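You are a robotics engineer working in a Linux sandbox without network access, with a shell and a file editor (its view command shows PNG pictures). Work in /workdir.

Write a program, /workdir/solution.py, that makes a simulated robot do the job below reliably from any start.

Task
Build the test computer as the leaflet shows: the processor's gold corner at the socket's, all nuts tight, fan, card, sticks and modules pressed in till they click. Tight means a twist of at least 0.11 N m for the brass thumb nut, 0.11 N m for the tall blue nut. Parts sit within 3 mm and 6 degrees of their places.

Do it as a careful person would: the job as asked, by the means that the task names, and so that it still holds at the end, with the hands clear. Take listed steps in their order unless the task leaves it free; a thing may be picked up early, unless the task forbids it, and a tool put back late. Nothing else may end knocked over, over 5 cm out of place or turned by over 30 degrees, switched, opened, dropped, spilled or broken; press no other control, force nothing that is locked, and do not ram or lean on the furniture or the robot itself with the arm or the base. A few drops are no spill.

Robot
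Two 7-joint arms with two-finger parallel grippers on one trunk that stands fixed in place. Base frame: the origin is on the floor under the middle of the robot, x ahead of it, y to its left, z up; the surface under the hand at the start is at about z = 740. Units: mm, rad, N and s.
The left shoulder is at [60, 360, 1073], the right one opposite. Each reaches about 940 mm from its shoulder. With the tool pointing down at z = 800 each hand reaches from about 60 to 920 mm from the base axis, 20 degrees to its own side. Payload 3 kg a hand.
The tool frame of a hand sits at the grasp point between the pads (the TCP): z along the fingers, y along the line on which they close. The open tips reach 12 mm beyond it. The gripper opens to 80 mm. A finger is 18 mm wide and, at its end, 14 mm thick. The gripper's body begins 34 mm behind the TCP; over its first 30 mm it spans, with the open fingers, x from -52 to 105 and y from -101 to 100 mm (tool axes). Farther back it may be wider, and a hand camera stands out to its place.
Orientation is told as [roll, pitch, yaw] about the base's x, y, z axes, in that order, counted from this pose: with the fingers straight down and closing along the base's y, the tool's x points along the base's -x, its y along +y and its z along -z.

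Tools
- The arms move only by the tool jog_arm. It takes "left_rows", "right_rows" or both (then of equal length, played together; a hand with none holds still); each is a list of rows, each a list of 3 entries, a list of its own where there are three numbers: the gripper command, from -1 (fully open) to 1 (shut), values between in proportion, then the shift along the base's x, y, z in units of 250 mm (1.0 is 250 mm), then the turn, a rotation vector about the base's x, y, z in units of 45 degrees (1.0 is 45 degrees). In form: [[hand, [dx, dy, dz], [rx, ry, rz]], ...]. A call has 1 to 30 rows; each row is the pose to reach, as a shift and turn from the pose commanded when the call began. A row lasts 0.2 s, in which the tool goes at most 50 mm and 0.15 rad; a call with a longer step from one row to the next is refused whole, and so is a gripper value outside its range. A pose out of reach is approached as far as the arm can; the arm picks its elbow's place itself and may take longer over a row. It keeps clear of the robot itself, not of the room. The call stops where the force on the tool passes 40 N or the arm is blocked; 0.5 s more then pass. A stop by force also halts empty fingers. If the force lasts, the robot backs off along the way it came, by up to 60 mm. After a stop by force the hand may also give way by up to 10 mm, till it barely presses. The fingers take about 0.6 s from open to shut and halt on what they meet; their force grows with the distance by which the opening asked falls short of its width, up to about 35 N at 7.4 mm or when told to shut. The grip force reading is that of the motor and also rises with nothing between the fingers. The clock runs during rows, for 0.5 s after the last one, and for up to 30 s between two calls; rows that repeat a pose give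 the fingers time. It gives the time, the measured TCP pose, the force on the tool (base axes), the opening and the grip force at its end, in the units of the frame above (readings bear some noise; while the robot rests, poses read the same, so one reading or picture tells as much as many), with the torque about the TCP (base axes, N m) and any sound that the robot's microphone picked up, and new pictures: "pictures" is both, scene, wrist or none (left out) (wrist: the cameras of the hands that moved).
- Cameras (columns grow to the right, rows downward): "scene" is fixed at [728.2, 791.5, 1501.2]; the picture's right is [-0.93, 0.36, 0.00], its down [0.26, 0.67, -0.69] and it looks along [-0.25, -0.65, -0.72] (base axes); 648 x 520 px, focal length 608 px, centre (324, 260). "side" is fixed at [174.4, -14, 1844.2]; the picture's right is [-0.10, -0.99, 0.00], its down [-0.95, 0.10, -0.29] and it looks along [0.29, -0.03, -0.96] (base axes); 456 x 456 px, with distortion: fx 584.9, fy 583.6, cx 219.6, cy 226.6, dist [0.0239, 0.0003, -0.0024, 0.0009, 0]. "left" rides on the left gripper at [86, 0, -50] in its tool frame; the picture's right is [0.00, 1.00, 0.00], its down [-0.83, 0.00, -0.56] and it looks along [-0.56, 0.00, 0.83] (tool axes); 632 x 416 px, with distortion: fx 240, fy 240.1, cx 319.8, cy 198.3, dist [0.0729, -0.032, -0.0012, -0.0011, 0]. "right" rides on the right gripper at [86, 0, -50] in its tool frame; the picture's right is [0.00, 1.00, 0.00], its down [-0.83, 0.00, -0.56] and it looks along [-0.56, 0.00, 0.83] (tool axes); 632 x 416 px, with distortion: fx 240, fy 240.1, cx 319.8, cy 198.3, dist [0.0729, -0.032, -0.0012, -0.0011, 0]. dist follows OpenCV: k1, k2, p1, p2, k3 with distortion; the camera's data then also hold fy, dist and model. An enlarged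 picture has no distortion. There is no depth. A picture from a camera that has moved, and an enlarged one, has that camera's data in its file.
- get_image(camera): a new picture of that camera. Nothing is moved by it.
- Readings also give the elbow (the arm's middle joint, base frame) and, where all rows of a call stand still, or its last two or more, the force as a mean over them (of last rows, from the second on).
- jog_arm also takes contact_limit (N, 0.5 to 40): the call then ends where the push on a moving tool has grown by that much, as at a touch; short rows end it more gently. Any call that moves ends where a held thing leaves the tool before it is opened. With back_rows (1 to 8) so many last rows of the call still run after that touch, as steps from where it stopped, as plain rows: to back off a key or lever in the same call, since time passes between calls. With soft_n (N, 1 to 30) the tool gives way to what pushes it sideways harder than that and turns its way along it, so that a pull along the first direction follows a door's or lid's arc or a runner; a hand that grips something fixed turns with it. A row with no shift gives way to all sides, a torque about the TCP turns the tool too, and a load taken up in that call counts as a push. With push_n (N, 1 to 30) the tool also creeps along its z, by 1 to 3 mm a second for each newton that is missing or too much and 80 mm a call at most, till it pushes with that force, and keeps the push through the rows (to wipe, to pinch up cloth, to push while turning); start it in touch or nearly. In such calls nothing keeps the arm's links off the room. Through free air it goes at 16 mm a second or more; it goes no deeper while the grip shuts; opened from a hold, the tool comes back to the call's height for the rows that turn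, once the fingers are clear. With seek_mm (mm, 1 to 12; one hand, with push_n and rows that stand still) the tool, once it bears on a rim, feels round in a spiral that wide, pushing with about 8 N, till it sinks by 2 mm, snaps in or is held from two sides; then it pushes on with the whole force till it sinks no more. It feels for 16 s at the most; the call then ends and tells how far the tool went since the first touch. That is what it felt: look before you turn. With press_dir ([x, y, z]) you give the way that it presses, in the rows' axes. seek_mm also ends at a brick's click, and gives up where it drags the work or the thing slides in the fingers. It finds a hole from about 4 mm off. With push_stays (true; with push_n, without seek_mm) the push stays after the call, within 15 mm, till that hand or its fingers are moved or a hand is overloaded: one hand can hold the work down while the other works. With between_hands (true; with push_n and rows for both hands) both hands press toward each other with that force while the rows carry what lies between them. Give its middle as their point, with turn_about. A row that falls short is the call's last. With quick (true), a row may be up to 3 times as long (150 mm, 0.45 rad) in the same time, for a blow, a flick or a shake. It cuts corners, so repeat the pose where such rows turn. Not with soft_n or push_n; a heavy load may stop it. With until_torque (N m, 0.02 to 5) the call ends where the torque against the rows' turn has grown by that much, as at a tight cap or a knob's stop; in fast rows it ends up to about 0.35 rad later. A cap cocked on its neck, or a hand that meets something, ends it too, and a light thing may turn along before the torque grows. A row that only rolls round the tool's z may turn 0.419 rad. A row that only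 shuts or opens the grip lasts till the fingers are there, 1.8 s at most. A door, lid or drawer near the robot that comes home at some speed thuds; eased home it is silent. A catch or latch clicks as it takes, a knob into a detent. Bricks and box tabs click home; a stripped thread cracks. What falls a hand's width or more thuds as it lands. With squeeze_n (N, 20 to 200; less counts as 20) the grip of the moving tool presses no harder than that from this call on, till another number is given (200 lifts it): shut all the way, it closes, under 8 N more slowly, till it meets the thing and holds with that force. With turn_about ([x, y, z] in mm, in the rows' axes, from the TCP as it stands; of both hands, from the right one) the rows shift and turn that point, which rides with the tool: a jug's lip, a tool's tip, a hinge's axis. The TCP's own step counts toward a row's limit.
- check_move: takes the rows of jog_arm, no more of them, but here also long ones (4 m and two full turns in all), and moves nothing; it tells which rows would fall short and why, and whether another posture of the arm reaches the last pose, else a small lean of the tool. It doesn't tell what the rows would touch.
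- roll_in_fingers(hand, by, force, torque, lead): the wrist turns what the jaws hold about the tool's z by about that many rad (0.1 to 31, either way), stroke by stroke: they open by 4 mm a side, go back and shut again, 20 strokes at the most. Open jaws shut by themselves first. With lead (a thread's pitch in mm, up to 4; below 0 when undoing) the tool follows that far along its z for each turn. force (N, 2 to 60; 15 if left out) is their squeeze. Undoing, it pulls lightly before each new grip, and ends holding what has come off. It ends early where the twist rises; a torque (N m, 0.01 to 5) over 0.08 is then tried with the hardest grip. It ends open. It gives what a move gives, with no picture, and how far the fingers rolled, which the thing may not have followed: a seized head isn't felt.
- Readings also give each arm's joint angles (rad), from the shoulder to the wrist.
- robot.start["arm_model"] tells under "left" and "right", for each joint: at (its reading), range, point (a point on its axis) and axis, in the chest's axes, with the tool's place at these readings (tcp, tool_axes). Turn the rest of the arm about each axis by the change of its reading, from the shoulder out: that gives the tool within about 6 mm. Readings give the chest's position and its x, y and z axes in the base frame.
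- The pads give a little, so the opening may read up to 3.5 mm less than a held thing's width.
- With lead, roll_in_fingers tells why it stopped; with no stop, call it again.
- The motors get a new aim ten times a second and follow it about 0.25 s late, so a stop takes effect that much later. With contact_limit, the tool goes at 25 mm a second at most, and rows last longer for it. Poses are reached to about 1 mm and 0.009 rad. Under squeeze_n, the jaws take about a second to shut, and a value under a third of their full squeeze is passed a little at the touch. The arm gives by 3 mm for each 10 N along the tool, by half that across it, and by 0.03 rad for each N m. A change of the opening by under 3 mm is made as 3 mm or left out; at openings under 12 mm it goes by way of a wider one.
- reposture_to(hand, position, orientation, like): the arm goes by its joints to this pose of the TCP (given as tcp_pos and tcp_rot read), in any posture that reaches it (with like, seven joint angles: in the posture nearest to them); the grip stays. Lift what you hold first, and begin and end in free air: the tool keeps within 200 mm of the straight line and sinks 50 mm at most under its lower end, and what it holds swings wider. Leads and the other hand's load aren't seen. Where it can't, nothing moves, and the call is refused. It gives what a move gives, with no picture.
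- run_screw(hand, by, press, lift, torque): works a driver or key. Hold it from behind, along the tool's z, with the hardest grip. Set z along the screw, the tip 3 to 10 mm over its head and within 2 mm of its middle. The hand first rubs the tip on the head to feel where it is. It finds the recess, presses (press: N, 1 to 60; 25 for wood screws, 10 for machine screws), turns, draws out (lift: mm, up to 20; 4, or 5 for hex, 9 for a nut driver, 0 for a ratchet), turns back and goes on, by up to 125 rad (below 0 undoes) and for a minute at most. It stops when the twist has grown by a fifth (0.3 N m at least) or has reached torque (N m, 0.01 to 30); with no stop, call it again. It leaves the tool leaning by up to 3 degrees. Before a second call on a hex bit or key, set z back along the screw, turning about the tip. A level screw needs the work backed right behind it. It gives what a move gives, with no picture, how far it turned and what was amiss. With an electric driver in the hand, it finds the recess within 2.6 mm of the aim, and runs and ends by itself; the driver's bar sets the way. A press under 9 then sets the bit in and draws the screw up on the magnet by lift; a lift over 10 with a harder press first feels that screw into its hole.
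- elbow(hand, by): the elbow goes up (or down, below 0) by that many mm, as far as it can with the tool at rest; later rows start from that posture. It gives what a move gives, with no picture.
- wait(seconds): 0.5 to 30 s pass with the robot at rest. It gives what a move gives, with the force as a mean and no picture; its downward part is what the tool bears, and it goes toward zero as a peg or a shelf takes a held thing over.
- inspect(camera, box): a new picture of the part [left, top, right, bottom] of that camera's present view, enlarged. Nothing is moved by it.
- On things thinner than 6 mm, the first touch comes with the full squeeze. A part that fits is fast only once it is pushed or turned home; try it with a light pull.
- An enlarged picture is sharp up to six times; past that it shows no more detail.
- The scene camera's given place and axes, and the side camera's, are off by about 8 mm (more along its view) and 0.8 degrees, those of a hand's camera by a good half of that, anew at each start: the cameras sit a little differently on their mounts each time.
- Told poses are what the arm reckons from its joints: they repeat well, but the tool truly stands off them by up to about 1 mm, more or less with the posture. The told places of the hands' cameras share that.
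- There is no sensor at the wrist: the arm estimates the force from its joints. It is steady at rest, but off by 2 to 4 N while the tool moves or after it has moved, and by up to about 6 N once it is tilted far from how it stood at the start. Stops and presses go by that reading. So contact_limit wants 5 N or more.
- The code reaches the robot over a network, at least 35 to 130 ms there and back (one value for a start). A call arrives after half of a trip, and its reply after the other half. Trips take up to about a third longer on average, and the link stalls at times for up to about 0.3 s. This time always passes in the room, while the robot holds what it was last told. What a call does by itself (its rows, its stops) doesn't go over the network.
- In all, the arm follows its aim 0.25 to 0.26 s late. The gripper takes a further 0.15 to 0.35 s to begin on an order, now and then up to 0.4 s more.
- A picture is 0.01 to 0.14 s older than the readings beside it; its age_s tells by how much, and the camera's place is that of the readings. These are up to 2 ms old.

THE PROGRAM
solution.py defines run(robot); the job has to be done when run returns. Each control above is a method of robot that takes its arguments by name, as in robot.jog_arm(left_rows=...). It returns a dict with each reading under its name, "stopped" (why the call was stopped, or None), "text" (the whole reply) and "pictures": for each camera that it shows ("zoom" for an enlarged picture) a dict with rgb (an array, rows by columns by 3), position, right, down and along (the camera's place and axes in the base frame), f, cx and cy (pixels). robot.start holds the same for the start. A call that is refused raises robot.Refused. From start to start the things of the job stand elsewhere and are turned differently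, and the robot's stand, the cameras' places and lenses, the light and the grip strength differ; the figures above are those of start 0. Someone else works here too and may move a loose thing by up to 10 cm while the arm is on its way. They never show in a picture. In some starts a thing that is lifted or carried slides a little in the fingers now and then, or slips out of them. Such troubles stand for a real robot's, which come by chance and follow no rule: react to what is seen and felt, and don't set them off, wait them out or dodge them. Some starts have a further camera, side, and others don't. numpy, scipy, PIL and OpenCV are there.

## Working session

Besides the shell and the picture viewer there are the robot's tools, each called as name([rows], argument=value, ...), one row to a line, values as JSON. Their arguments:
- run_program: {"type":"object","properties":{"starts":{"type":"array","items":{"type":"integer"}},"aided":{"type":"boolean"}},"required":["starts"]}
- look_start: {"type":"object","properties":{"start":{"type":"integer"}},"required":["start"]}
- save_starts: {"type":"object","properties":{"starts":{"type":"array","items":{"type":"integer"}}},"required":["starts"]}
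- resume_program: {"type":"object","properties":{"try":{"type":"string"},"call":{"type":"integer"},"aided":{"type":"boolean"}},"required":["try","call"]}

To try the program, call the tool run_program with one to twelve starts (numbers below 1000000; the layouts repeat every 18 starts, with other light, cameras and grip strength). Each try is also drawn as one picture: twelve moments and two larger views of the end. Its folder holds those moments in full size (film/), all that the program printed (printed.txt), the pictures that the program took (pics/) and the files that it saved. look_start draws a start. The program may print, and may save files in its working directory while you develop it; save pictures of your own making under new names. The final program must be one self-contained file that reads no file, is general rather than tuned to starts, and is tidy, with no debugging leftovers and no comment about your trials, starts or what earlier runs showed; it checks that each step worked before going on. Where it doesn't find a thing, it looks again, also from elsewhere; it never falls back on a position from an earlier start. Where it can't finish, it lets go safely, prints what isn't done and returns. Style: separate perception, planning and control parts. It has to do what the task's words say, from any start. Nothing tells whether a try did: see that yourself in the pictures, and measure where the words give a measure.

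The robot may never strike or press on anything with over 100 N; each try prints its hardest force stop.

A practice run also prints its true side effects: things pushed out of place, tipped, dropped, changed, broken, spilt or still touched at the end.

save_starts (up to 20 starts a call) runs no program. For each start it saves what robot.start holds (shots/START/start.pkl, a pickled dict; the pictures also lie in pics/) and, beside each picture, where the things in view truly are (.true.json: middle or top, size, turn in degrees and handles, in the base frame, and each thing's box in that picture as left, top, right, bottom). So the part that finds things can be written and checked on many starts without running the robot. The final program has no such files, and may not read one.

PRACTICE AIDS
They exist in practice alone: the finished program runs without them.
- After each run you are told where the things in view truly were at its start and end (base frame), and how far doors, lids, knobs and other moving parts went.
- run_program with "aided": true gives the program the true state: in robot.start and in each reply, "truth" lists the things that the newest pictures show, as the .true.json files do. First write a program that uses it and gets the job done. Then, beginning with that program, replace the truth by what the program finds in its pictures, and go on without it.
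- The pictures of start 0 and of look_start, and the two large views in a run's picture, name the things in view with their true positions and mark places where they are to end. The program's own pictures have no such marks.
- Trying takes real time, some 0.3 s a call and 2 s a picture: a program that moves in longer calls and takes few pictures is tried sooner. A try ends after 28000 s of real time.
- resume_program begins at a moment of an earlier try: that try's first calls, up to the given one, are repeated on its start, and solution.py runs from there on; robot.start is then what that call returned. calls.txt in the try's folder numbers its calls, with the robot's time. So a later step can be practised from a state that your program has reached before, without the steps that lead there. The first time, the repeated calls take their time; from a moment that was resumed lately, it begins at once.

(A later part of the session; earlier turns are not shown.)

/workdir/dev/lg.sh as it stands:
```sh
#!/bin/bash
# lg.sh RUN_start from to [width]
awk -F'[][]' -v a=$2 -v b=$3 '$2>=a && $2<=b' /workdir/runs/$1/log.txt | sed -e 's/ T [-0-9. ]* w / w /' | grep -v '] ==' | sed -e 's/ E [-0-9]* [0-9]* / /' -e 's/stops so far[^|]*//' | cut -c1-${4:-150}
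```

```bash
cd /workdir && cat src/34_find.py src/36_scene.py
```

```text
# ---------------------------------------------------------------------------
# Perception: finding parts by their colours and shapes
# ---------------------------------------------------------------------------

# Merits: enough for a closer look, to confirm a known part, and to count a thin or a stout part as found.
WORTH_A_LOOK, STILL_THERE, THIN_FOUND, FOUND = 0.25, 0.36, 0.42, 0.52
BOARD_FITS = 0.55


def level_frame(kind, pose):
    """Level axes at a part's middle."""
    return shift(*carry(pose, kind.middle))


def refit(views, solids, pose, frame, doubt, **options):
    """fit_shape with the doubt given along and about the axes of another frame."""
    local = moved(solids, inverse(frame) @ pose)
    fitted, score = fit_shape([(view, local) for view in views], frame, doubt, **options)
    return fitted @ inverse(frame) @ pose, score


def paint(image, pixels, value):
    hull = cv2.convexHull(np.round(np.clip(pixels, -4000, 4000) * 16).astype(np.int32))
    cv2.fillConvexPoly(image, hull, value, shift=4)


def cover(view, solids, grow=0.0):
    """The pixels that these solids take up, grown by some pixels."""
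    mask = np.zeros(view.rgb.shape[:2], np.uint8)
    for solid in solids:
        points = np.linspace(solid.starts, solid.ends, 2 if solid.radius < 60 else 12).reshape(-1, 3)
        points = points[(points - view.eye) @ view.camera[:3, 2] > 5]
        if len(points) > 2:
            paint(mask, view.project(points), 1)
    size = 2 * int(round(grow)) + 1
    return cv2.dilate(mask, cv2.getStructuringElement(cv2.MORPH_ELLIPSE, (size, size))) > 0


class Patch:
    """The part of a view about a place, scaled down, for matching a kind's colours in many poses."""

    def __init__(self, view, kind, place, reach, usable):
        self.view, self.kind = view, kind
        native = view.focal / max((place - view.eye) @ view.camera[:3, 2], 20.0)
        self.zoom = min(2.0, np.clip(kind.radius * 0.9, 18, 50) / (kind.radius * native))
        slant = length(place - view.eye) * native / view.focal
        self.inner = int(native * self.zoom * kind.radius * slant) + 6
        self.margin = int(np.ceil(native * self.zoom * reach))
        self.middle = view.project(place)
        steps = np.arange(-self.inner - self.margin, self.inner + self.margin + 1) / self.zoom
        grid = np.stack(np.meshgrid(steps, steps), -1) + self.middle
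        self.usable = read(usable.astype(np.float32), grid) * view.inside(grid)
        self.tints = {tint: read(cv2.GaussianBlur(view.tint(tint), (0, 0), 0.4 / self.zoom), grid) * self.usable
                      for tint in {solid.tint for solid in kind.solids} - {None}}

    def labels(self, pose):
        """A picture of which solid shows where, counted from 1."""
        image = np.zeros((2 * self.inner + 1,) * 2, np.uint8)
        eye = carry(inverse(pose), self.view.eye)
        corners = [carry(pose, solid.corners) for solid in self.kind.solids]
        order = np.argsort([np.inf if solid.flat else points[:, 2].max()
                            for points, solid in zip(corners, self.kind.solids)], kind='stable')
        for index in order:
            solid = self.kind.solids[index]
            if not solid.flat or (solid.normals[-2] @ eye > solid.levels[-2] and not any(
                    body.hides(eye, solid.middle[None], -0.1)[0] for body in self.kind.bodies[:3])):
                paint(image, (self.view.project(corners[index]) - self.middle) * self.zoom + self.inner, int(index) + 1)
        return image

    def agreement(self, pose):
        """The share of the part's pixels that have the colour which they should have."""
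        shown = np.array([None, *[solid.tint for solid in self.kind.solids]])[self.labels(pose)]
        inner = [cv2.erode((shown == tint).astype(np.uint8), np.ones((3, 3))) > 0 for tint in self.tints]
        return sum(image[own].sum() for own, image in zip(inner, self.tints.values())) / max(1, np.sum(inner))

    def match(self, pose):
        """The best agreement of the colours near this pose, up to 1, and the pose shifted to there."""
        labels = self.labels(pose)
        shown = np.array([None, *[solid.tint or 'any' for solid in self.kind.solids]])
        total, weights = 0.0, 1e-6
        for tint, image in self.tints.items():
            own = (shown == tint)[labels]
            ring = (cv2.dilate(own.astype(np.uint8), np.ones((7, 7))) > 0) & ~own & ~(shown == 'any')[labels]
            if own.sum() > 3 and ring.any():
                weight = np.sqrt(own.sum()) * (1.0 if tint in HUES else 0.6)
                pattern = (own / own.sum() - ring / ring.sum()).astype(np.float32)
                total = total + weight * cv2.matchTemplate(image, pattern, cv2.TM_CCORR)
                weights += weight
        _, best, _, spot = cv2.minMaxLoc(np.atleast_2d(total / weights))
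        middle = carry(pose, self.kind.middle)
        pixel = self.view.project(middle) + (np.array(spot) - self.margin) / self.zoom
        return best, shift(*self.view.on_level(pixel, middle[2]) - middle) @ pose


def patch_at(view, kind, pose):
    return Patch(view, kind, carry(pose, kind.middle), 0, np.ones(view.rgb.shape[:2]))


def colour_score(view, kind, pose):
    return patch_at(view, kind, pose).match(pose)[0]


def blobs(view, kind, usable):
    """The middles of those patches of a kind's colours that are large enough, the largest first."""
    found = []
    for tint in kind.tints:
        mask = (view.tint(tint) > 0.5) & usable
        _, _, stats, middles = cv2.connectedComponentsWithStats(mask.astype(np.uint8))
        size = max(solid.radius for solid in kind.solids if solid.tint == tint)
        for area, middle in zip(stats[1:, cv2.CC_STAT_AREA], middles[1:]):
            scale = view.focal / ((view.on_level(middle, TABLE + 10) - view.eye) @ view.camera[:3, 2])
            if area > max(12, min(0.3 * size ** 2, 6 * size) * scale ** 2):
                found.append((area, middle, np.sqrt(area) / scale))
    return [entry[1:] for entry in sorted(found, key=lambda entry: -entry[0])[:kind.count + 5]]


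def guesses(view, kind, pixel, spread, usable, support):
    """The scores and poses that best match a patch of colour; support gives the height to rest on."""
    ground = view.on_level(pixel, TABLE + 10)
    for _ in range(2):
        level = support(ground, kind)
        ground = view.on_level(pixel, level + min(kind.middle[2], 15))
    patch = Patch(view, kind, ground, 0.5 * max(kind.radius, spread) + 4, usable)
    trials = []
    for index, rest in enumerate(kind.rests):
        period = 360 // len(kind.turns) if abs(rest[2, 2]) > 0.9 else 360
        step = 6 if kind.radius > 45 else 12
        for yaw in [0] if period < 90 else np.arange(-period / 2, period / 2, step):
            place = view.on_level(pixel, level + carry(rest, kind.middle)[2])
            score, pose = patch.match(shift(*place[:2], level) @ turn(z=yaw) @ rest)
            trials.append((score, index, yaw, period, pose))
    best = []
    for trial in sorted(trials, key=lambda trial: -trial[0]):
        rivals = [other for other in best if other[1] == trial[1]]
        if len(rivals) < 3 and all(abs(wrap(trial[2] - other[2], trial[3])) > 30 for other in rivals):
            best.append(trial)
    return [(trial[0], trial[4]) for trial in best[:5] if trial[0] > best[0][0] - 0.15]


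def loose_doubt(kind, pose, shifts, turns, tilts=0.0):
    """How unsure a pose is in level axes; a round part that stands has no yaw to find."""
    standing = kind.round and abs(pose[2, 2]) > 0.9
    return shifts, shifts, 0.7 * tilts, tilts, tilts, 0 if standing else turns


def judge(views, kind, pose, doubt):
    """A part's merit by edges and colours, up to 1, and its pose fitted from a guess."""
    pose, score = refit(views, kind.solids, pose, level_frame(kind, pose), doubt, most=350)
    return (score + np.mean([colour_score(view, kind, pose) for view in views])) / 2, pose


def identify(view, kind, pixel, usable, support):
    """The merit and pose of the part of this kind that best explains what lies at a pixel.

    In doubt a part is taken to stand, and a keyed one to stand the way round that it is fitted.
    """
    def likelihood(fit):
        merit, pose = fit
        if kind in KEYED:
            merit += patch_at(view, kind, pose).agreement(pose) + 0.05 * (np.trace(pose[:3, :3]) > 2.9)
        return merit + 0.03 * (pose[2, 2] > 0.9)

    found, tilts = [], 7 * (kind is BOARD)
    for _, pose in guesses(view, kind, pixel, 0, usable, support):
        fit = judge([view], kind, pose, loose_doubt(kind, pose, 2 + kind.radius / 18, 5, tilts))
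        found.append(judge([view], kind, fit[1], loose_doubt(kind, pose, 3, 1.5, 3)) if tilts else fit)
    if kind in KEYED:
        flipped = max(found, key=likelihood)[1] @ turn(z=180)
        found.append(judge([view], kind, flipped, loose_doubt(kind, flipped, 2, 2)))
    if kind in UNMARKED:
        found += [(merit, pose @ turn(z=180)) for merit, pose in found]
    return max(found, key=likelihood)


def crossing(views, points):
    """Where the rays from each view through its point come nearest to one another, and by how much they miss."""
    rays = [unit(point - view.eye) for view, point in zip(views, points)]
    planes = [1.001 * np.eye(3) - np.outer(ray, ray) for ray in rays]
    spot = np.linalg.solve(sum(planes), sum(plane @ point for plane, point in zip(planes, points)))
    return spot, max(length(plane @ (spot - point)) for plane, point in zip(planes, points))


def identify_askew(views, kind, spot, usable):
    """The merit and pose of a part that lies anyhow about a spot, from close views from several sides."""
    patches = [Patch(view, kind, spot, 14 + 0.3 * kind.radius, usable(view)) for view in views]
    random = np.random.default_rng(1)

    def trial(orientation):
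        pose = placed(orientation, spot) @ shift(*-kind.middle)
        scores, poses = zip(*(patch.match(pose) for patch in patches))
        middle, miss = crossing(views, [carry(shifted, kind.middle) for shifted in poses])
        return np.mean(scores) - miss / (10 + kind.radius), shift(*middle - spot) @ pose

    def refined(fit):
        for spread in (14, 9, 6, 3):
            fit = max([fit] + [trial(turn(*random.normal(0, spread, 3)) @ fit[1]) for _ in range(14)], key=leading)
        return judge(views, kind, judge(views, kind, fit[1], (3, 3, 3, 5, 5, 5))[1], (1, 1, 1, 2, 2, 2))

    trials = [trial(turn(*vector)) for vector in Rotation.random(800, random).as_rotvec(degrees=True)]
    return max(map(refined, sorted(trials, key=leading)[-10:]), key=leading)


def surroundings(kind, pose, margin):
    """Points that frame a part with a margin."""
    return (carry(pose, kind.corners)[:, None] + margin * np.vstack([np.eye(3), -np.eye(3)])).reshape(-1, 3)


def search(view, closer, kind, usable, support, ground=True):
    """Yields the merit and pose of each patch that could be a part of this kind.

    closer gives an enlarged view about some points and usable the pixels of a view that may count;
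    ground marks the pixels where a patch may lie.
    """
    for pixel, spread in blobs(view, kind, usable(view) & ground):
        score, pose = guesses(view, kind, pixel, spread, usable(view), support)[0]
        if score > WORTH_A_LOOK and view.inside(view.project(carry(pose, kind.skin)), 2).mean() > 0.97:
            close = closer(surroundings(kind, pose, 10 + 0.2 * kind.radius))
            yield identify(close, kind, close.project(carry(pose, kind.middle)), usable(close), support)
# ---------------------------------------------------------------------------
# Perception: what is where
# ---------------------------------------------------------------------------

# A spot to look at, as long as fewer parts of a kind are known than the count.
Lead = namedtuple('Lead', 'kind spot count')


class Thing:
    """One part. Once it is on the build it has a place, and once it is fast there it is done.

    A doubtful part may lean on something; looked at from several sides, it may turn out to be askew.
    """

    def __init__(self, kind, pose, doubtful=False):
        self.kind, self.pose, self.doubtful, self.askew = kind, pose, doubtful, False
        self.place, self.done, self.misfits = None, False, 0

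    @property
    def middle(self):
        return carry(self.pose, self.kind.middle)

    @property
    def fallen(self):
        return self.askew or self.pose[2, 2] < 0.9


def unblocked(view):
    """The pixels that the view's own hand and its load leave free."""
    return ~cover(view, [solid for solids, pose in view.blockers for solid in moved(solids, pose)], 2)


class Scene:
    """The bench with its fixtures, the parts on it and which of its spots have been seen."""

    def __init__(self, tray):
        self.tray = tray
        self.things = []
        self.leads, self.upset = [], set()
        self.supports = moved([*TRAY.solids, PEDESTAL, *BOARD_REST], tray)
        self.leaflet = LEAFLET.moved(tray)
        self.screens = moved([LEAFLET, *HOLDERS], tray)
        self.fixtures = self.supports + self.screens + moved(NEXT_BENCH, tray)
        self.corner = tray @ shift(BENCH_X[1], BENCH_Y[0])
        self.top = box(BENCH_X, BENCH_Y, (0, 40)).moved(tray)
        self.ground = box(BENCH_X + np.array([8, -8]), BENCH_Y + np.array([8, -8]), (0, 1)).moved(tray)
        spots = carry(tray, [(x, y, 8) for x in np.arange(BENCH_X[0] + 10, BENCH_X[1], 15)
                             for y in np.arange(BENCH_Y[0] + 10, BENCH_Y[1], 15)])
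        self.spots = spots[self.leaflet.distance(spots) > 10]
        self.seen = np.zeros(len(self.spots), bool)

    def of(self, kind):
        return [thing for thing in self.things if thing.kind is kind]

    def loose(self, kind=None):
        return [thing for thing in self.things if thing.place is None and kind in (None, thing.kind)]

    def expect(self, kind, spot):
        """Note that one more part of a kind should lie about this spot."""
        self.leads.append(Lead(kind, spot, len(self.of(kind)) + 1))

    def lose(self, thing):
        self.things.remove(thing)
        self.upset.add(thing.kind)
        self.expect(thing.kind, thing.middle)

    def at(self, place):
        return next((thing for thing in self.things if thing.place is place), None)

    @property
    def base(self):
        """The part that the others are put on: the frame, and later the mainboard."""
        return self.at(BOARD_PLACE) or self.at(FRAME_PLACE)

    def pose_of(self, place):
        return self.base.pose @ inverse(self.base.place.pose) @ place.pose

    def sits(self, place, pose):
        """Whether a part in this pose is on its stud or in its slot."""
        off = inverse(self.pose_of(place)) @ pose
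        skew = min(abs(wrap(heading(off[:, 0]) - yaw)) for yaw in place.kind.turns)
        return (length(off[:2, 3]) < 2.5 and -5 < off[2, 3] < (place.entry if place.fixing else 2.5)
                and angle_between(off[:3, 2], UP) < 5 and (skew < 5 or place.kind.round))

    def move_build(self, base_pose):
        change = base_pose @ inverse(self.base.pose)
        for thing in self.things:
            if thing.place is not None:
                thing.pose = change @ thing.pose

    def blockers(self, but=()):
        """What can hide something, as a View takes it."""
        return [(thing.kind.bodies, thing.pose) for thing in self.things if thing not in but] + [
            (self.screens, np.eye(4))]

    def support(self, place, kind):
        """The height on which a part of this kind would rest at a place."""
        if kind in (BOARD, FRAME):
            return TABLE + 10 * (kind is BOARD)
        solids = self.supports + [BOARD.bodies[0].moved(board.pose) for board in self.of(BOARD) if board.place]
        return max([TABLE] + [solid.corners[:, 2].max() for solid in solids
                              if solid.distance(np.r_[place[:2], solid.middle[2]]) < 0])

    def settled(self, kind, pose):
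        """The nearest pose in which a part rests flat on what is under it."""
        rest = min(kind.rests, key=lambda rest: abs(rest[2, 2] - pose[2, 2]) if kind.round else -rest[2, :3] @ pose[2, :3])
        axis = int(np.argmin(np.abs(rest[2, :3]) + (0.3, 0.3, 0)))
        level = turn(z=heading(pose[:, axis]) - heading(rest[:, axis])) @ rest
        middle = carry(pose, kind.middle)
        return shift(*(middle - carry(level, kind.middle))[:2], self.support(middle, kind)) @ level

    def propped(self, kind, pose):
        """Whether a pose has a part lie partly inside a fixture, so that in truth it must lean on that."""
        skin = carry(pose, kind.skin)
        held = kind is BOARD or (kind in KEYED and pose[2, 2] > 0.9)
        return not held and any(solid.distance(skin).min() < -1.5 for solid in self.supports + self.screens)

    def covered_by(self, board):
        """The spots not yet seen where the mainboard may hide a part."""
        local = carry(inverse(board.pose), self.spots) * (1, 1, 0)
        beside = BOARD_REST[0].moved(self.tray).distance(self.spots - 6 * UP) > 4
        return self.spots[~self.seen & beside & (BOARD.bodies[0].distance(local) < 1)]

    def traces(self, view, kind):
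        """The spots where a view shows colours of a kind that no known part accounts for."""
        return [view.on_level(pixel, self.support(view.on_level(pixel, TABLE + 25), kind) + 8)
                for pixel, _ in blobs(view, kind, self.unexplained(view, kind) & unblocked(view) & cover(view, [self.ground]))]

    def unexplained(self, view, kind, but=None):
        """The pixels on the bench where no known part accounts for a colour of this kind."""
        known = [solid.moved(thing.pose) for thing in self.things for solid in thing.kind.solids
                 if thing is not but and any(tint == solid.tint or tint not in HUES for tint in kind.tints)]
        return (cover(view, [self.top]) & ~cover(view, [self.leaflet], 2)
                & ~cover(view, known, 1.5 * view.focal / (view.eye[2] - TABLE) + 1))

    def in_sight(self, view, thing):
        """The share of a part that the view should show."""
        points = carry(thing.pose, thing.kind.skin[::max(1, len(thing.kind.skin) // 60)])
        others = view.behind(self.blockers([thing]))
        return np.mean(view.inside(view.project(points), 2) & ~others.hidden(points))

    def take_in(self, view, closer):
        """Forget the loose parts that a view no longer shows, and add those that it newly shows."""
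        for thing in self.loose():
            if self.in_sight(view, thing) > 0.9 and colour_score(view, thing.kind, thing.pose) < 0.12:
                self.things.remove(thing)
        for kind in KINDS:
            self.add_found(view, closer, kind)
        self.seen |= self.shown(view, self.spots)

    def add_found(self, view, closer, kind):
        def usable(picture):
            return self.unexplained(picture, kind) & ~cover(picture, moved(*view.blockers[0]), 2)

        candidates = search(view, lambda points: closer(points).behind(self.blockers()), kind, usable, self.support,
                            cover(view, [self.ground]))
        while len(self.of(kind)) < kind.count:
            merit, pose = next(candidates, (None, None))
            if merit is None:
                break
            if merit > (THIN_FOUND if kind in KEYED else FOUND):
                self.things.append(Thing(kind, pose, kind in self.upset or self.propped(kind, pose)))
                self.things[-1].place = FRAME_PLACE if kind is FRAME else None

    def shown(self, view, points):
        """Which points a view shows, near enough to make out a small part."""
        depth = (points - view.eye) @ view.camera[:3, 2]
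        steep = (view.eye[2] - points[:, 2]) > 0.68 * np.linalg.norm(points - view.eye, axis=1)
        clear = view.inside(view.project(points), 12) & steep & (depth < view.focal / 0.55)
        clear[clear] = ~view.behind(self.blockers()).hidden(points[clear], 4)
        return clear


def find_tray(view, closer):
    """The parts tray's pose, which tells where the bench's fixtures are; None if it is not shown."""
    found = search(view, closer, TRAY, unblocked, lambda place, kind: TABLE)
    return next((pose for merit, pose in found if merit > FOUND), None)
```

```bash
cd /workdir && dev/lg.sh 028_start151 396 462 170
```

```text
[396] r  6r g26  > 496.8 -165.3 870.1 | 0.1 -0.1 118.9 | F 1 2 0 w 26.8 
[399] build v121 True 0.87 [573.42 -69.77 782.86 0.07 0.02 -0.56] d [-0.32 0.02]
[400] seated v122 brass nut 0.6 [-0.2 -0.3 -0.2 -0.6 -0.6 -0. ]
[400] TRANSFER processor right 5.6 (529,-260,768 y6 p0) -> (573,-88,804 y-1 p0) PLACE [ 0. 0. 13.7]
[401] r  17r g54  > 528.5 -259.5 833.0 | 0.3 0.1 5.9 | F 0 2 1 w 53.8 
[403] again v123 processor True 0.71 d [0.7 0.7 0. ] [0. 0. 0.3]
[404] r  3r g38  > 529.7 -258.6 794.1 | 0.0 0.3 6.4 | F 0 2 1 w 37.6 
[405] r  8r g38 contact=10 > 530.0 -258.8 768.6 | 0.0 0.2 6.4 | F -0 2 3 w 37.6 
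[406] r  3r g0  > 530.3 -258.8 768.7 | 0.0 0.1 6.1 | F 0 2 5 w 31.9 
[408] sight v124 processor 0.61 [ 0.9 -0.1 -1.3 -0.3 -0.4 -0. ]
[409] r  4r g0  > 529.4 -258.9 784.2 | 0.0 0.2 6.1 | F 0 3 0 w 0.0 row 4: the held thing left the tool
[410] r  3r g47  > 529.4 -259.0 784.1 | 0.0 0.2 6.1 | F 0 3 0 w 47.3 
[410] TROUBLE the processor slipped out of the fingers
[411] r  5r g47 contact=15 > 529.1 -258.6 829.5 | 0.0 0.2 6.1 | F 0 3 1 w 47.3 
[412] r  4r g80  > 532.4 -258.9 925.6 | 0.1 21.8 0.0 | F 0 1 1 w 80.0 
[415] id v126 processor 0.76 [ 527.7 -259.3 754. ] yaw 6 tilt 0
[416] r  12r g80  > 524.6 -246.7 871.9 | -0.1 6.2 -75.3 | F 0 2 2 w 80.0 
[419] r  11r g80  > 513.8 -259.5 872.6 | 0.0 5.8 0.1 | F 1 2 1 w 80.0 
[422] r  11r g80  > 524.5 -272.1 871.9 | 0.2 6.0 75.2 | F 1 2 1 w 80.0 
[424] askew v129 processor 0.74 [ 527.8 -259.3 754.5 0.7 -0. 6.1]
[424] resolve processor True flat [ 528. -259.4 756.3] tilt 0 true [([527.0, -259.0, 757.0], 0)]
[424] TRANSFER processor right 7.2 (528,-259,768 y-174 p0) -> (573,-88,804 y-181 p-0) PLACE [ 0. 0. 13.7]
[425] r  18r g54  > 527.7 -259.2 832.8 | -0.1 0.2 -174.1 | F 1 2 1 w 54.0 
[427] again v130 processor True 0.64 d [-0.7 -0.1 0. ] [ 0. 0. -0.2]
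[428] r  3r g38  > 527.0 -259.5 793.9 | 0.0 0.0 -174.1 | F -0 1 0 w 38.0 
[429] r  8r g38 contact=10 > 528.0 -259.5 768.3 | 0.0 0.0 -174.1 | F 0 4 4 w 38.0 
[430] r  3r g0  > 528.3 -259.5 768.4 | 0.0 0.1 -174.1 | F 0 4 4 w 31.9 
[432] sight v131 processor 0.45 [ 1.8 0.1 -1.5 -0.1 0.3 -0.2]
[433] r  4r g0  > 527.2 -259.6 783.5 | 0.0 0.0 -174.1 | F 0 2 2 w 31.9 
[434] r  10r g0  > 574.3 -87.9 842.1 | -0.1 0.2 179.2 | F 0 2 1 w 0.0 row 10: the held thing left the tool
[435] r  3r g47  > 574.2 -87.9 842.3 | -0.1 0.3 179.2 | F 0 2 1 w 47.5 
[436] r  6r g47  > 573.7 -87.5 907.6 | -0.1 0.3 179.2 | F 0 3 -0 w 47.5 
[438] seated v132 processor 0.12 [ 0.1 1.4 0.6 -0. -0.4 -0. ]
[440] build v134 True 0.8 [573.56 -69.42 782.86 0.07 0.02 -0.71] d [0.13 0.35]
[441] seated v135 processor 0.15 [-0.7 0.9 -0.8 0.3 0.1 -0. ]
[441] TROUBLE the processor is not in its place
[442] r  26r g80  > 576.6 -86.8 925.0 | 0.0 22.1 -0.1 | F 1 1 1 w 79.4 
[445] r  8r g80  > 620.3 -360.0 1039.9 | 0.3 0.0 0.1 | F 1 2 -0 w 79.4 
[446] l  15r g80  > 574.3 -91.0 925.3 | 0.3 22.1 -70.0 | F -0 1 -1 w 79.4 
[449] l  15r g80  > 619.6 480.5 1040.8 | -0.2 -0.3 0.4 | F -0 1 -1 w 79.4 
[450] r  11r g80  > 575.4 -85.2 925.3 | -0.2 22.0 69.8 | F 0 1 2 w 79.4 
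[453] r  22r g80  > 596.6 -206.3 864.1 | 0.0 5.9 -74.9 | F 0 1 1 w 79.4 
[456] r  11r g80  > 586.6 -217.6 864.1 | 0.0 5.9 0.1 | F 0 2 1 w 79.4 
[459] r  11r g80  > 596.1 -231.1 864.1 | -0.1 6.0 75.1 | F 1 2 2 w 79.4 
[461] askew v141 processor 0.04 [ 580.9 -233.4 776. 113.1 136.3 29.2]
[461] resolve processor False flat [ 599.8 -218.2 742.3] tilt 0 true []
[462] r  22r g80  > 523.5 -226.8 869.0 | -0.2 6.0 -75.2 | F 2 2 1 w 79.4 
```

```bash
cd /workdir && cat src/22_parts.py && cat dev/lib.py
```

```text
# ---------------------------------------------------------------------------
# Shapes: the parts and the bench
#
# Each part is drawn as it sits in the finished computer: x away from the frame's
# label, z up, the origin in the middle of its underside.
# ---------------------------------------------------------------------------

def chamfered(long, wide, corner):
    x, y = long / 2, wide / 2
    return [(corner - x, -y), (x - corner, -y), (x, corner - y), (x, y - corner),
            (x - corner, y), (corner - x, y), (-x, y - corner), (-x, corner - y)]


class Pinch:
    """A way to take a part: the spot between the pads, the part's width there and the axis on
    which they close. The TCP may stay short of the spot by up to slack. plays tell by how much the
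    fingers open to take the part and to let it go; risk is what speaks against the pinch.
    A pinch that does not close along one of the part's own axes is rough: the part may turn in it."""

    def __init__(self, spot, width, axis, slack, plays=(8.0, 8.0), risk=0.0):
        self.spot, self.width, self.slack, self.plays, self.risk = np.array(spot, float), width, slack, plays, risk
        self.rough = not isinstance(axis, str)
        self.axis = axis if self.rough else np.eye(3)['xyz'.index(axis)]


class Kind:
    """What is known of a sort of part.

    tints are the colours that give it away, turns the yaws at which it looks and fits the same
    (ANY_TURN for a round one) and lies the other ways in which it may come to rest. A part that is
    pressed in has a crown: where shut fingers can push it, and with which yaw.
    """

    def __init__(self, name, count, solids, tints, pinches=(), turns=(0,), lies=(), crown=None):
        self.name, self.count, self.solids, self.tints = name, count, solids, tints
        self.pinches, self.turns, self.round, self.crown = pinches, turns, turns is ANY_TURN, crown
        self.bodies = [solid for solid in solids if not solid.flat]
        self.against_board = [solid.untinted() if solid.tint == 'grey' else solid for solid in solids]
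        self.corners = np.vstack([solid.corners for solid in self.bodies])
        self.middle = (self.corners.min(0) + self.corners.max(0)) / 2
        self.radius = np.linalg.norm(self.corners - self.middle, axis=1).max()
        self.skin = np.vstack([solid.skin() for solid in self.bodies])
        self.rests = [np.eye(4)] + [self.resting(pose @ shift(*-self.middle)) for pose in lies]

    def resting(self, pose):
        """The pose, lowered or raised till the part rests on the level of the origin."""
        return shift(z=-carry(pose, self.corners)[:, 2].min()) @ pose


ANY_TURN = tuple(range(0, 360, 15))
CORNER_STUDS = [(x, y) for x in (76, -76) for y in (96, -96)]
RAIL_TOP, FRAME_STUD_TOP, SPACER_HEIGHT = 28.0, 53.5, 14.0
BOARD_TOP, SOCKET_FLOOR, SLOT_FLOOR, BOARD_STUD_TOP = 1.6, 5.6, 3.5, 31.4
SOCKET = (0, -18)
SINK_STUDS = [(0, 32), (0, -68)]
STICK_SLOTS = [(46, -18), (-46, -18)]
CARD_SLOT, RED_SLOT, PURPLE_SLOT, YELLOW_SLOT = (0.3, 74), (70, 46), (-70, 30), (-70, -44)
PROCESSOR_TOP, SINK_EAR_TOP, SINK_TOP = 5.0, 7.5, 25.8

FRAME = Kind('frame', 1, [
    *[block(x, 0, 19.4, 240, (8, 27.6), 'dark', 'outline') for x in (-76, 76)],
    *[block(0, y, 132.6, 19.4, (8, 27.6), 'dark', 'outline') for y in (-59.7, 59.7)],
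    *[block(x, y, 11.4, 15.9, (RAIL_TOP, RAIL_TOP), 'light') for x, y in CORNER_STUDS],
    *[rod(x, y, 5, (RAIL_TOP, FRAME_STUD_TOP), None, 'outline') for x, y in CORNER_STUDS],
    *[rod(x, y, 18, (0, 8), None, 'none') for x, y in CORNER_STUDS],
    box((14, 22), (-22, 22), (86.3, 86.3), 'orange', 'none', turn(y=-90)),
], ['dark'], turns=(0, 180))

BOARD = Kind('mainboard', 1, [
    block(0, 0, 170, 212, (0.2, BOARD_TOP), 'light', 'outline'),
    block(74.5, -18, 20.4, 75.5, (BOARD_TOP, 28.3)),
    *[rod(x, y, size, (BOARD_TOP, BOARD_TOP), tint) for x, y in CORNER_STUDS
      for size, tint in ((10.9, 'gold'), (6.1, None))],
    *[block(*slot, 6.9, 139, (BOARD_TOP, 8.6), 'dark', 'outline') for slot in STICK_SLOTS],
    block(*CARD_SLOT, 61.6, 8, (BOARD_TOP, 11.5), 'dark', 'outline'),
    block(*PURPLE_SLOT, 6.9, 25.5, (BOARD_TOP, 8.6), 'dark', 'outline'),
    block(*YELLOW_SLOT, 15.4, 56.2, (BOARD_TOP, 12.6), 'dark', 'outline'),
    block(*RED_SLOT, 10.5, 18.2, (BOARD_TOP, 11.5), None, 'outline'),
    block(*SOCKET, 46, 46, (BOARD_TOP, SOCKET_FLOOR), 'dark', 'outline'),
    block(*SOCKET, 32.1, 32.1, (SOCKET_FLOOR, SOCKET_FLOOR), 'gold'),
    Solid([(-17.5, 14.6), (-32.3, 14.6), (-32.3, -0.2)], BOARD_TOP, BOARD_TOP, 'gold'),
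    block(-19.9, 94, 29.9, 13.9, (BOARD_TOP, 6.4)), rod(30, 94, 19.4, (BOARD_TOP, 4.4), None, 'outline'),
    block(0, -90, 70, 20, (BOARD_TOP, 10), None, 'none'),
    *[rod(x, y, 10, (BOARD_TOP, 13.1), None, 'none') for x, y in SINK_STUDS],
    *[rod(x, y, 5, (13.1, BOARD_STUD_TOP), None, 'none') for x, y in SINK_STUDS],
], ['light'], [Pinch((*SINK_STUDS[0], 15.5), 10, 'y', 0), Pinch((74.5, -10, 25), 20.4, 'x', 4)])

SPACER = Kind('spacer', 4, [
    rod(0, 0, 14, (0, SPACER_HEIGHT), 'orange', 'outline'), rod(0, 0, 5.9, (SPACER_HEIGHT, SPACER_HEIGHT)),
], ['orange'], [Pinch((0, 0, 10), 14, 'y', 8)], ANY_TURN, [turn(y=90), turn(y=-90)])

BRASS_NUT = Kind('brass nut', 4, [
    rod(0, 0, 13.4, (0, 3.7), 'gold', 'outline'), rod(0, 0, 18.5, (3.7, 14.8), 'gold', 'outline'),
    rod(0, 0, 5.6, (14.8, 14.8)), rod(0, 0, 5.6, (0, 0), at=turn(x=180)),
], ['gold'], [Pinch((0, 0, 12), 18.5, 'y', 9)], ANY_TURN, [turn(y=90), turn(y=180)])

BLUE_NUT = Kind('blue nut', 2, [
    rod(0, 0, 13, (0, 20), 'blue', 'outline'), rod(0, 0, 18.6, (20, 31), 'blue', 'outline'),
    rod(0, 0, 5.6, (31, 31)), rod(0, 0, 5.6, (0, 0), at=turn(x=180)),
], ['blue'], [Pinch((0, 0, 27), 18.6, 'y', 9), Pinch((0, 0, 15.5), 31, 'z', 9)], ANY_TURN, [turn(y=81.5), turn(y=180)])

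PROCESSOR = Kind('processor', 1, [
    Solid([(-19.9, -19.9), (19.9, -19.9), (19.9, 19.9), (-14, 19.9), (-19.9, 14)], 0, 1.6, 'green', 'outline'),
    Solid(chamfered(33, 33, 1.7), 1.6, 4.6, 'grey', 'outline'),
    Solid([(-14.6, 14.6), (-14.6, 2.9), (-2.9, 14.6)], PROCESSOR_TOP, PROCESSOR_TOP, 'gold'),
], ['green', 'grey'], [
    *[Pinch((0, 0, 13.7), 33, axis, 0, (4.5, 14)) for axis in 'yx'],
    *[Pinch((0, 0, 11), 40, axis, 2) for axis in 'yx']])

SINK = Kind('heat sink', 1, [
    block(0, 0, 56.2, 58.2, (3.5, SINK_TOP), 'grey', 'outline'), block(0, 0, 18.1, 118.2, (3.5, SINK_EAR_TOP), 'grey'),
    block(0, 0, 34, 34, (0, 3.5), None, 'none'),
    *[rod(0, y, 6.1, (SINK_EAR_TOP, SINK_EAR_TOP)) for y in (-50, 50)],
    *[block(x * a, y * b, c, d, (SINK_TOP, 29.3), 'dark', 'outline') for x in (-1, 1) for y in (-1, 1)
      for a, b, c, d in ((26.7, 22.7, 2.3, 10.3), (22.7, 26.7, 10.3, 2.3))],
], ['grey'], [Pinch((0, 0, 22), 56.2, 'x', 6), Pinch((0, 0, 24), 58.2, 'y', 6)], (0, 180))

FAN = Kind('fan', 1, [
    Solid(chamfered(50, 50, 3.2), 0, 14.9, 'grey'), rod(0, 0, 46.8, (14.9, 14.9)),
    rod(0, 0, 15.4, (14.9, 14.9), 'blue', 'none'),
    *[rod(x, y, 4.7, (14.9, 14.9)) for x in (-20, 20) for y in (-20, 20)],
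], ['grey', 'blue'], [Pinch((0, 0, 15), 50, axis, 4) for axis in 'xy'], (0, 90, 180, 270),
    crown=((0, 0, 14.9), 0))

STICK = Kind('memory stick', 2, [
    Solid([(-63.7, 4.9), (63.7, 4.9), (63.7, 30.6), (-63.7, 30.6)], -3.3, 3.3, 'blue', 'outline', ALONG_X),
    Solid([(10.5, 30.6), (63.5, 30.6), (60.2, 34), (14.4, 34)], -3.3, 3.3, 'blue', 'outline', ALONG_X),
    Solid([(-25.3, 30.6), (-63.5, 30.6), (-60.2, 34), (-29.1, 34)], -3.3, 3.3, 'blue', 'outline', ALONG_X),
    block(0, 0, 1.3, 133.4, (0, 16), None, 'none'),
], ['blue'], [*[Pinch((0, y, 28), 6.6, 'x', 6) for y in (0, 52, -52)],
              *[Pinch((0, y, 17), 34, 'z', 9.7) for y in (40, -40)]],
    lies=[turn(y=90), turn(y=-90)], crown=((0, -6, 30.6), 0))

CARD = Kind('network card', 1, [
    box((-46.1, 46.1), (-0.8, 0.8), (9, 62.2), 'green', 'outline'),
    box((-16, 16), (-7, 7), (26.3, 58.6), 'grey', 'outline'),
    box((26.5, 45.4), (-6, -0.8), (21, 36)), box((-28.2, 28.2), (-0.8, 0.8), (0, 9), None, 'none'),
], ['green'], [Pinch((0, 0, 50), 14, 'y', 6), *[Pinch((x, 0, 35.6), 53.2, 'z', 9) for x in (39, -39)]],
    lies=[turn(x=90), turn(x=-90)], crown=((0, 0, 62.2), 90))

RED = Kind('red module', 1, [
    Solid(chamfered(8.6, 17.7, 1.6), 10, 41.2, 'red', 'outline'), block(0, 0, 4.5, 12.2, (0, 10), None, 'none'),
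], ['red'], [Pinch((0, 0, 35), 17.8, 'y', 8), Pinch((0, 0, 10), 17.8, 'y', 9), Pinch((0, 0, 10), 8.6, 'x', 7)],
    lies=[turn(y=90)], crown=((0, 0, 41.2), 0))

PURPLE = Kind('purple module', 1, [
    Solid(chamfered(7.8, 21.8, 0.6), 6, 45.5, 'purple', 'outline'), block(0, 0, 1.6, 20.2, (0, 6), None, 'none'),
], ['purple'], [Pinch((0, 0, 45), 7.8, 'x', 6, (14, 6)), Pinch((0, 0, 39), 21.8, 'y', 8, risk=10),
                Pinch((0, 0, 9), 21.8, 'y', 9.5), Pinch((0, 0, 9), 7.8, 'x', 7)],
    lies=[turn(y=90)], crown=((0, 0, 45.5), 0))

YELLOW = Kind('yellow module', 1, [
    block(0, 0, 13, 50.2, (35.5, 37.5), 'gold', 'outline'), block(5.5, 0, 2, 46.2, (13.5, 35.4), 'gold', 'outline'),
    *[block(0, y, 13, 2, (13.5, 35.5), 'gold', 'outline') for y in (-24.1, 24.1)],
    block(0, 0, 9.2, 50.7, (0, 9.4), 'grey', 'outline'), block(0, 0, 12.8, 52, (9.4, 13.5), 'grey', 'outline'),
    block(1, 0, 7, 9.6, (20.5, 30.5), 'plain', 'none'), *[rod(0, y, 5, (13.5, 24), 'plain', 'none') for y in (-14, 14)],
], ['gold'], [Pinch((0, 0, 28), 51, 'y', 12), Pinch((0, 0, 17), 51, 'y', 9), Pinch((0, 0, 6), 52, 'y', 9)],
    lies=[turn(y=90), turn(y=-90)], crown=((0, 0, 37.5), 0))

KINDS = [BOARD, FRAME, STICK, CARD, YELLOW, FAN, SINK, PROCESSOR, RED, PURPLE, BLUE_NUT, BRASS_NUT, SPACER]
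# Thin parts that stand only in a holder or slot and go in only one way round; some do not show which.
UNMARKED = [RED, PURPLE]
KEYED = [STICK, CARD, YELLOW] + UNMARKED


class Place:
    """Where a part belongs, in the frame's axes.

    Coming down, the part meets its stud or slot at entry above that, and it is surely
    on or in it at inside. There it is left to slide, or it is pressed or screwed home.
    """

    def __init__(self, kind, spot, height, entry, inside, fixing=None):
        self.kind, self.pose = kind, shift(*spot, height)
        self.entry, self.inside, self.fixing = entry, inside, fixing


BOARD_LEVEL = RAIL_TOP + SPACER_HEIGHT + 0.2
SINK_LEVEL = BOARD_LEVEL + SOCKET_FLOOR + PROCESSOR_TOP
SLOT_LEVEL = BOARD_LEVEL + SLOT_FLOOR
FRAME_PLACE = Place(FRAME, (0, 0), 0, 0, 0)
BOARD_PLACE = Place(BOARD, (0, 0), BOARD_LEVEL, FRAME_STUD_TOP - BOARD_LEVEL, 6)

# The leaflet's steps; within one step the order is free.
STEPS = [
    [Place(SPACER, stud, RAIL_TOP, FRAME_STUD_TOP - RAIL_TOP, 12) for stud in CORNER_STUDS],
    [BOARD_PLACE],
    [Place(BRASS_NUT, stud, BOARD_LEVEL + BOARD_TOP, 9.7, 7.3, 'screw') for stud in CORNER_STUDS],
    [Place(PROCESSOR, SOCKET, BOARD_LEVEL + SOCKET_FLOOR, 4, 3.5)],
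    [Place(SINK, SOCKET, SINK_LEVEL, 17.3, 5)],
    [Place(BLUE_NUT, stud, SINK_LEVEL + SINK_EAR_TOP, 13.3, 11, 'screw') for stud in SINK_STUDS],
    [Place(FAN, SOCKET, SINK_LEVEL + SINK_TOP, 5, 3, 'press')],
    [Place(STICK, slot, SLOT_LEVEL, 5.1, 3.3, 'press') for slot in STICK_SLOTS],
    [Place(CARD, CARD_SLOT, SLOT_LEVEL, 8, 5, 'press')],
    [Place(RED, RED_SLOT, SLOT_LEVEL, 8, 5, 'press')],
    [Place(PURPLE, PURPLE_SLOT, SLOT_LEVEL, 5.1, 3.3, 'press')],
    [Place(YELLOW, YELLOW_SLOT, SLOT_LEVEL, 9.1, 6.5, 'press')],
]

# The bench and what is fixed on it, about the middle of the parts tray. Walls bound it at the rear and right.
TRAY_TOP = 5.0
TRAY = Kind('tray', 1, [block(0, 0, 199, 249, (0, TRAY_TOP), 'tan', 'outline')], ['tan'], turns=(0, 180))
BENCH_X, BENCH_Y = (-235, 305), (-300, 850)
PEDESTAL = block(-61.7, 84.5, 30, 30, (TRAY_TOP, 14))
HOLDERS = [block(40.3, -40.3, 12.5, 141, (TRAY_TOP, 22)), block(82.3, -40.3, 12.5, 141, (TRAY_TOP, 22)),
           block(40.5, 92.3, 64, 9, (TRAY_TOP, 16)), block(-12.1, 4.6, 13, 28, (TRAY_TOP, 21)),
           block(-67.9, -95.4, 9, 17, (TRAY_TOP, 14)), block(-12.3, -73.5, 15, 56, (TRAY_TOP, 15))]
ON_BOARD_REST = shift(-4.5, 555, 16)
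BOARD_REST = moved([block(0, 0, 121, 150, (-16, -12)), *[block(0, y, 121, 16, (-12, 0)) for y in (-60, 60)]], ON_BOARD_REST)
LEAFLET = Solid([(0, 107), (0, 305), (335, 305)], 64, 491, at=ALONG_Y)
NEXT_BENCH = [box((-300, 900), (BENCH_Y[1] + 15, 1500), (0, 70)), box((-300, 900), (BENCH_Y[1] + 190, 1500), (0, 400))]


import glob,pickle,sys,time
for _f in sorted(glob.glob('/workdir/src/*.py')): exec(compile(open(_f).read(),_f,'exec'))
np.set_printoptions(precision=2,suppress=True,linewidth=200)
def load(run): return pickle.load(open(glob.glob(f'/workdir/runs/{run}')[0]+'/log.pkl','rb'))
def told(p):
    M=np.array([p['right'],p['down'],p['along']]).T; u,s,v=np.linalg.svd(M); T=np.eye(4); T[:3,:3]=u@v; T[:3,3]=p['position']; return T
def tcp(p):
    T=np.eye(4); T[:3,:3]=p['R']; T[:3,3]=p['tcp']; return T
NOM=np.eye(4); NOM[:3,:3]=np.array([[0,1,0],[-np.cos(np.radians(34)),0,-np.sin(np.radians(34))],[-np.sin(np.radians(34)),0,np.cos(np.radians(34))]]).T; NOM[:3,3]=86,0,-50
def six(T): return np.r_[T[:3,3],Rotation.from_matrix(T[:3,:3]).as_rotvec(degrees=True)]
def overlay(view,items,scale=1,gamma=0.7,crop=None):
    im=(255*(np.clip(view.rgb,0,255)/255)**gamma).astype(np.uint8)[...,::-1].copy()
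    im=cv2.resize(im,None,fx=scale,fy=scale,interpolation=cv2.INTER_CUBIC)
    for solids,pose in items:
        P,N,t,o=edge_points(solids,pose,view,900)
        for q,k in zip(view.project(carry(pose,P)),t):
            q=(q+0.5)*scale-0.5
            im[int(round(q[1])),int(round(q[0]))]=(0,0,255) if k else (255,0,255)
            if scale>1.4: cv2.circle(im,(int(q[0]*16),int(q[1]*16)),10,(0,0,255) if k else (255,0,255),-1,cv2.LINE_AA,4)
    if crop: im=im[int(crop[1]*scale):int(crop[3]*scale),int(crop[0]*scale):int(crop[2]*scale)]
    return im
def sheet(ims,cols,name='/workdir/v/a.png',labels=None):
    h=max(i.shape[0] for i in ims); w=max(i.shape[1] for i in ims); rows=(len(ims)+cols-1)//cols
    o=np.zeros((rows*h,cols*w,3),np.uint8)
    for k,i in enumerate(ims):
        i=i.copy()
        if labels: cv2.putText(i,str(labels[k]),(3,14),0,0.5,(0,255,255),1)
        o[(k//cols)*h:(k//cols)*h+i.shape[0],(k%cols)*w:(k%cols)*w+i.shape[1]]=i
    cv2.imwrite(name,o)
def ray(view,uv):
    f=(np.array(uv,float)-view.centre)/view.focal
    return view.camera[:3,:3]@np.r_[f,1]
def onplane(view,uv,axis,val,pose=np.eye(4)):
    B=inverse(pose); e=carry(B,view.eye); r=B[:3,:3]@ray(view,uv)
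    return e+r*(val-e[axis])/r[axis]
def measure(make,par,sets,free,its=5,reach=(1.5,1.0,0.7,0.5,0.5,0.5,0.5,0.5),prior=1.0,verbose=True):
    """make(par,extra)->solids; sets: list of dict(views=[(view,extra)],pose,doubt). Joint fit of dimensions and poses."""
    par=dict(par); p0=dict(par); nf=len(free)
    for it in range(its):
        H=np.eye(nf)*prior; b=np.array([p0[k]-par[k] for k in free],float)*prior; keep=[]; errs=[]; cache={}
        for S in sets:
            basis=np.diag(np.array(S['doubt'],float))[np.array(S['doubt'])>0]
            Js,Ks,es,ws=[],[],[],[]
            for v,x in S['views']:
                if x not in cache: cache[x]=(make(par,x),[make({**par,k:par[k]+0.01},x) for k in free])
                sol,alts=cache[x]
                ev=Evidence(sol,S['pose'],v,reach[it]*3,700)
                if len(ev.points)<5: continue
                e,s=ev.nearest(S['pose'],max(reach[it]*ev.scale*0.6,0.8))
                K=np.zeros((len(e),nf))
                for o in set(ev.owner):
                    m=ev.owner==o; P=ev.points[m]; a=sol[o].starts; d=sol[o].ends-a
                    t=np.clip(np.einsum('pek,ek->pe',P[:,None]-a,d)/np.maximum((d*d).sum(1),1e-9),0,1)
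                    i=np.linalg.norm(a+t[...,None]*d-P[:,None],axis=2).argmin(1); t=t[np.arange(len(P)),i]
                    for k,alt in enumerate(alts):
                        Q=alt[o].starts[i]+(alt[o].ends-alt[o].starts)[i]*t[:,None]
                        K[m,k]=np.sum((v.project(carry(S['pose'],Q))-ev.pixels[m])*ev.normals[m],1)/0.01
                Js.append(ev.rates(S['pose'],basis) if len(basis) else np.zeros((len(e),0))); Ks.append(K); es.append(e)
                ws.append(s/(1+(e/max(reach[it]*ev.scale*0.5,0.8))**2)**2)
                errs.append(e[s>0.4])
            J,K,e,w=np.vstack(Js),np.vstack(Ks),np.concatenate(es),np.concatenate(ws)
            A=np.linalg.inv(J.T@(J*w[:,None])+np.eye(len(basis))*1.0); B=J.T@(K*w[:,None]); c=J.T@(w*e)
            H+=K.T@(K*w[:,None])-B.T@A@B; b+=K.T@(w*e)-B.T@A@c; keep.append((S,basis,A,B,c))
        d=np.linalg.solve(H,b) if nf else np.zeros(0)
        for k,x in zip(free,d): par[k]+=x
        for S,basis,A,B,c in keep:
            if len(basis): S['pose']=nudged(S['pose'],(A@(c-B@d))@basis)
    sd=np.sqrt(np.diag(np.linalg.inv(H))) if nf else []
    if verbose: print('rms',round(1.48*np.median(abs(np.concatenate(errs))),2),' '.join(f'{k}={par[k]:.2f}'+('?' if s>0.3 else '') for k,s in zip(free,sd)))
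    return par
def ba_mount(t,r):
    T=NOM@turn(*r); T[:3,3]+=t; return T
BA={4:((4.68,4.73,-4.21),(0.44,-0.68,0.06)),22:((-8.24,-1.07,1.8),(0.24,-0.48,0.27)),9:((-1.23,4.23,0.98),(-0.58,-0.48,0.42))}
def getview(run,n):
    d=pickle.load(open(glob.glob(f'/workdir/runs/{run}')[0]+f'/views/{n:03d}.pkl','rb')); d['rgb']=cv2.imdecode(d['png'],1)
    v=View(d,d['pose']@d['mount'],d['balance'],[(finger_solids(d['w'])+HAND_BODY[:1],d['pose'])]); v.d=d; return v
def allviews(run,tag=None):
    n=len(glob.glob(glob.glob(f'/workdir/runs/{run}')[0]+'/views/*.pkl')); V=[getview(run,i+1) for i in range(n)]
    return [v for v in V if tag is None or v.d['tag']==tag]
def show(v,scale=1,gamma=0.7): return overlay(v,[],scale,gamma)
def tri(pairs):
    A=np.zeros((3,3));b=np.zeros(3)
    for v,uv in pairs:
        r=unit(ray(v,uv)); M=np.eye(3)-np.outer(r,r); A+=M; b+=M@v.eye
    return np.linalg.solve(A,b)
def ortho(v,pose,xs,ys,z,S,gamma=0.6,grid=10):
    X,Y=np.meshgrid(np.arange(xs[1],xs[0],-1/S),np.arange(ys[1],ys[0],-1/S),indexing='ij')
    im=read(v.rgb,v.project(carry(pose,np.stack([X,Y,np.full_like(X,z)],-1))))
    im=(255*(np.clip(im,0,255)/255)**gamma).astype('u1')[...,::-1].copy()
    if grid:
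        for x in range(int(np.ceil(xs[0]/grid))*grid,int(xs[1])+1,grid):
            r=int(round((xs[1]-x)*S)); cv2.line(im,(0,r),(8,r),(0,0,255)); cv2.putText(im,str(x),(9,r+4),0,0.35,(0,0,255))
            for y in range(int(np.ceil(ys[0]/grid))*grid,int(ys[1])+1,grid): cv2.circle(im,(int(round((ys[1]-y)*S)),r),1,(0,0,255),-1)
        for y in range(int(np.ceil(ys[0]/grid))*grid,int(ys[1])+1,grid):
            c=int(round((ys[1]-y)*S)); cv2.putText(im,str(y),(c-10,12),0,0.35,(0,0,255))
    return im
def old005(i):
    p=load('005_start0')[i]; m=MOUNT0[p['cam']]; v=View(p,tcp(p)@m,(.98,.98,1.045),[(finger_solids(80)+HAND_BODY[:1],tcp(p))]); return v
MOUNT0={'left':getview('010*',7).d['mount'],'right':getview('010*',24).d['mount']}
import re
def kind_of(n): return next(k for k in KINDS+[TRAY] if k.name.startswith(n))
_PL=[FRAME_PLACE]+[p for ps in STEPS for p in ps]
def restore(d):
    sc=Scene(d['tray']); sc.seen=np.unpackbits(d['seen'])[:len(sc.seen)]>0
    for n,pose,pl,done in d['things']:
        t=Thing(kind_of(n),pose); t.place=None if pl is None else _PL[pl]; t.done=done; sc.things.append(t)
    for t,f in zip(sc.things,d.get('flags',[])): t.doubtful,t.askew=f
    sc.upset={k for k in KINDS if k.name in d.get('upset',[])}
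    return sc
def ids(run):
    out=[]
    for l in open(glob.glob(f'/workdir/runs/{run}')[0]+'/log.txt'):
        m=re.match(r'\[\d+\] id v(\d+) (.*?) ([\d.-]+) \[(.*)\] yaw (\S+) tilt (\d+)',l)
        if m: out.append((int(m[1]),kind_of(m[2]),float(m[3]),np.array(m[4].split(),float)))
    return out
def reid(run,n):
    _,kind,m0,pos=next(e for e in ids(run) if e[0]==n); v=getview(run,n)
    if not v.d['state']: return v,kind,*identify(v,kind,v.project(pos),unblocked(v),lambda *a:TABLE)
    sc=restore(v.d['state']); vb=v.behind(sc.blockers())
    px=(np.array(v.rgb.shape[1::-1])-1)/2 if kind.radius<100 and v.inside(v.project(pos),60) and length(v.project(pos)-[316,208])<90 else v.project(pos+(0,0,8))
    m,pose=identify(vb,kind,px,sc.unexplained(vb,kind)&unblocked(v),sc.support); return vb,kind,m,pose
def idsheet(items,cols=3,scale=0.66):
    ims=[];lab=[]
    for run,n in items:
        v,k,m,pose=reid(run,n); ims.append(cv2.resize(overlay(v,[(k.solids,pose)]),None,fx=scale,fy=scale,interpolation=cv2.INTER_AREA) if scale<1 else overlay(v,[(k.solids,pose)],scale)); lab.append(f'{run[-2:]} v{n} {k.name[:6]} {m:.2f} c{colour_score(v,k,pose):.2f}')
    sheet(ims,cols,labels=lab)
def wire(v,items,scale=1,col=(0,0,255)):
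    im=show(v,scale)
    for solids,pose in items:
        eye=carry(inverse(pose),v.eye)
        for s in solids:
            if s.show=='none': continue
            a,b,_=s.edges_from(eye)
            for p,q in zip(a,b):
                P=carry(pose,np.linspace(p,q,20)); P=P[(P-v.eye)@v.camera[:3,2]>5]
                if len(P)>1: cv2.polylines(im,[np.clip(((v.project(P)+.5)*scale-.5)*16,-1e6,1e6).astype(np.int32)],False,col,1,cv2.LINE_AA,4)
    return im
def tl(T): return f'({T[0,3]:.0f},{T[1,3]:.0f},{T[2,3]:.0f} y{heading(T[:3,1])-90:.0f} p{np.degrees(np.arcsin(np.clip(T[2,0],-1,1))):.0f})'
def state(run,call):
    folder=glob.glob(f'/workdir/runs/{run}')[0]; files=sorted(glob.glob(folder+'/states/*.pkl')); first=pickle.load(open(files[0],'rb'))
    d=pickle.load(open([f for f in files if int(f[-8:-4])<=call][-1],'rb')); sc=restore(d['scene'])
    for t in sc.things: t.pose=t.pose.copy(); t.pose[:3,:3]=Rotation.from_matrix(t.pose[:3,:3]).as_matrix()
    P=Planner(sc,{k:Arm(first['start'],k) for k in('left','right')}); P.busy_side=d['busy']; return sc,P
def trs(t): return f'DRAG {t.pick.side} {t.cost:.1f} {tl(t.pick.tool)} -> {tl(t.put.tool)}' if t.thing and t.hold is None else f'{t.thing.kind.name} {t.pick.side} {t.cost:.1f} {tl(t.pick.tool)} c{t.pick.cost:.1f} -> {tl(t.put.tool)} c{t.put.cost:.1f} {"PLACE" if t.place else "ASIDE"}{" ROUGH"*t.hold.pinch.rough}{" HANDOVER"*bool(t.handover)} {t.hold.tool[:3,3].round(1)}' if t.thing else 'none'
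```

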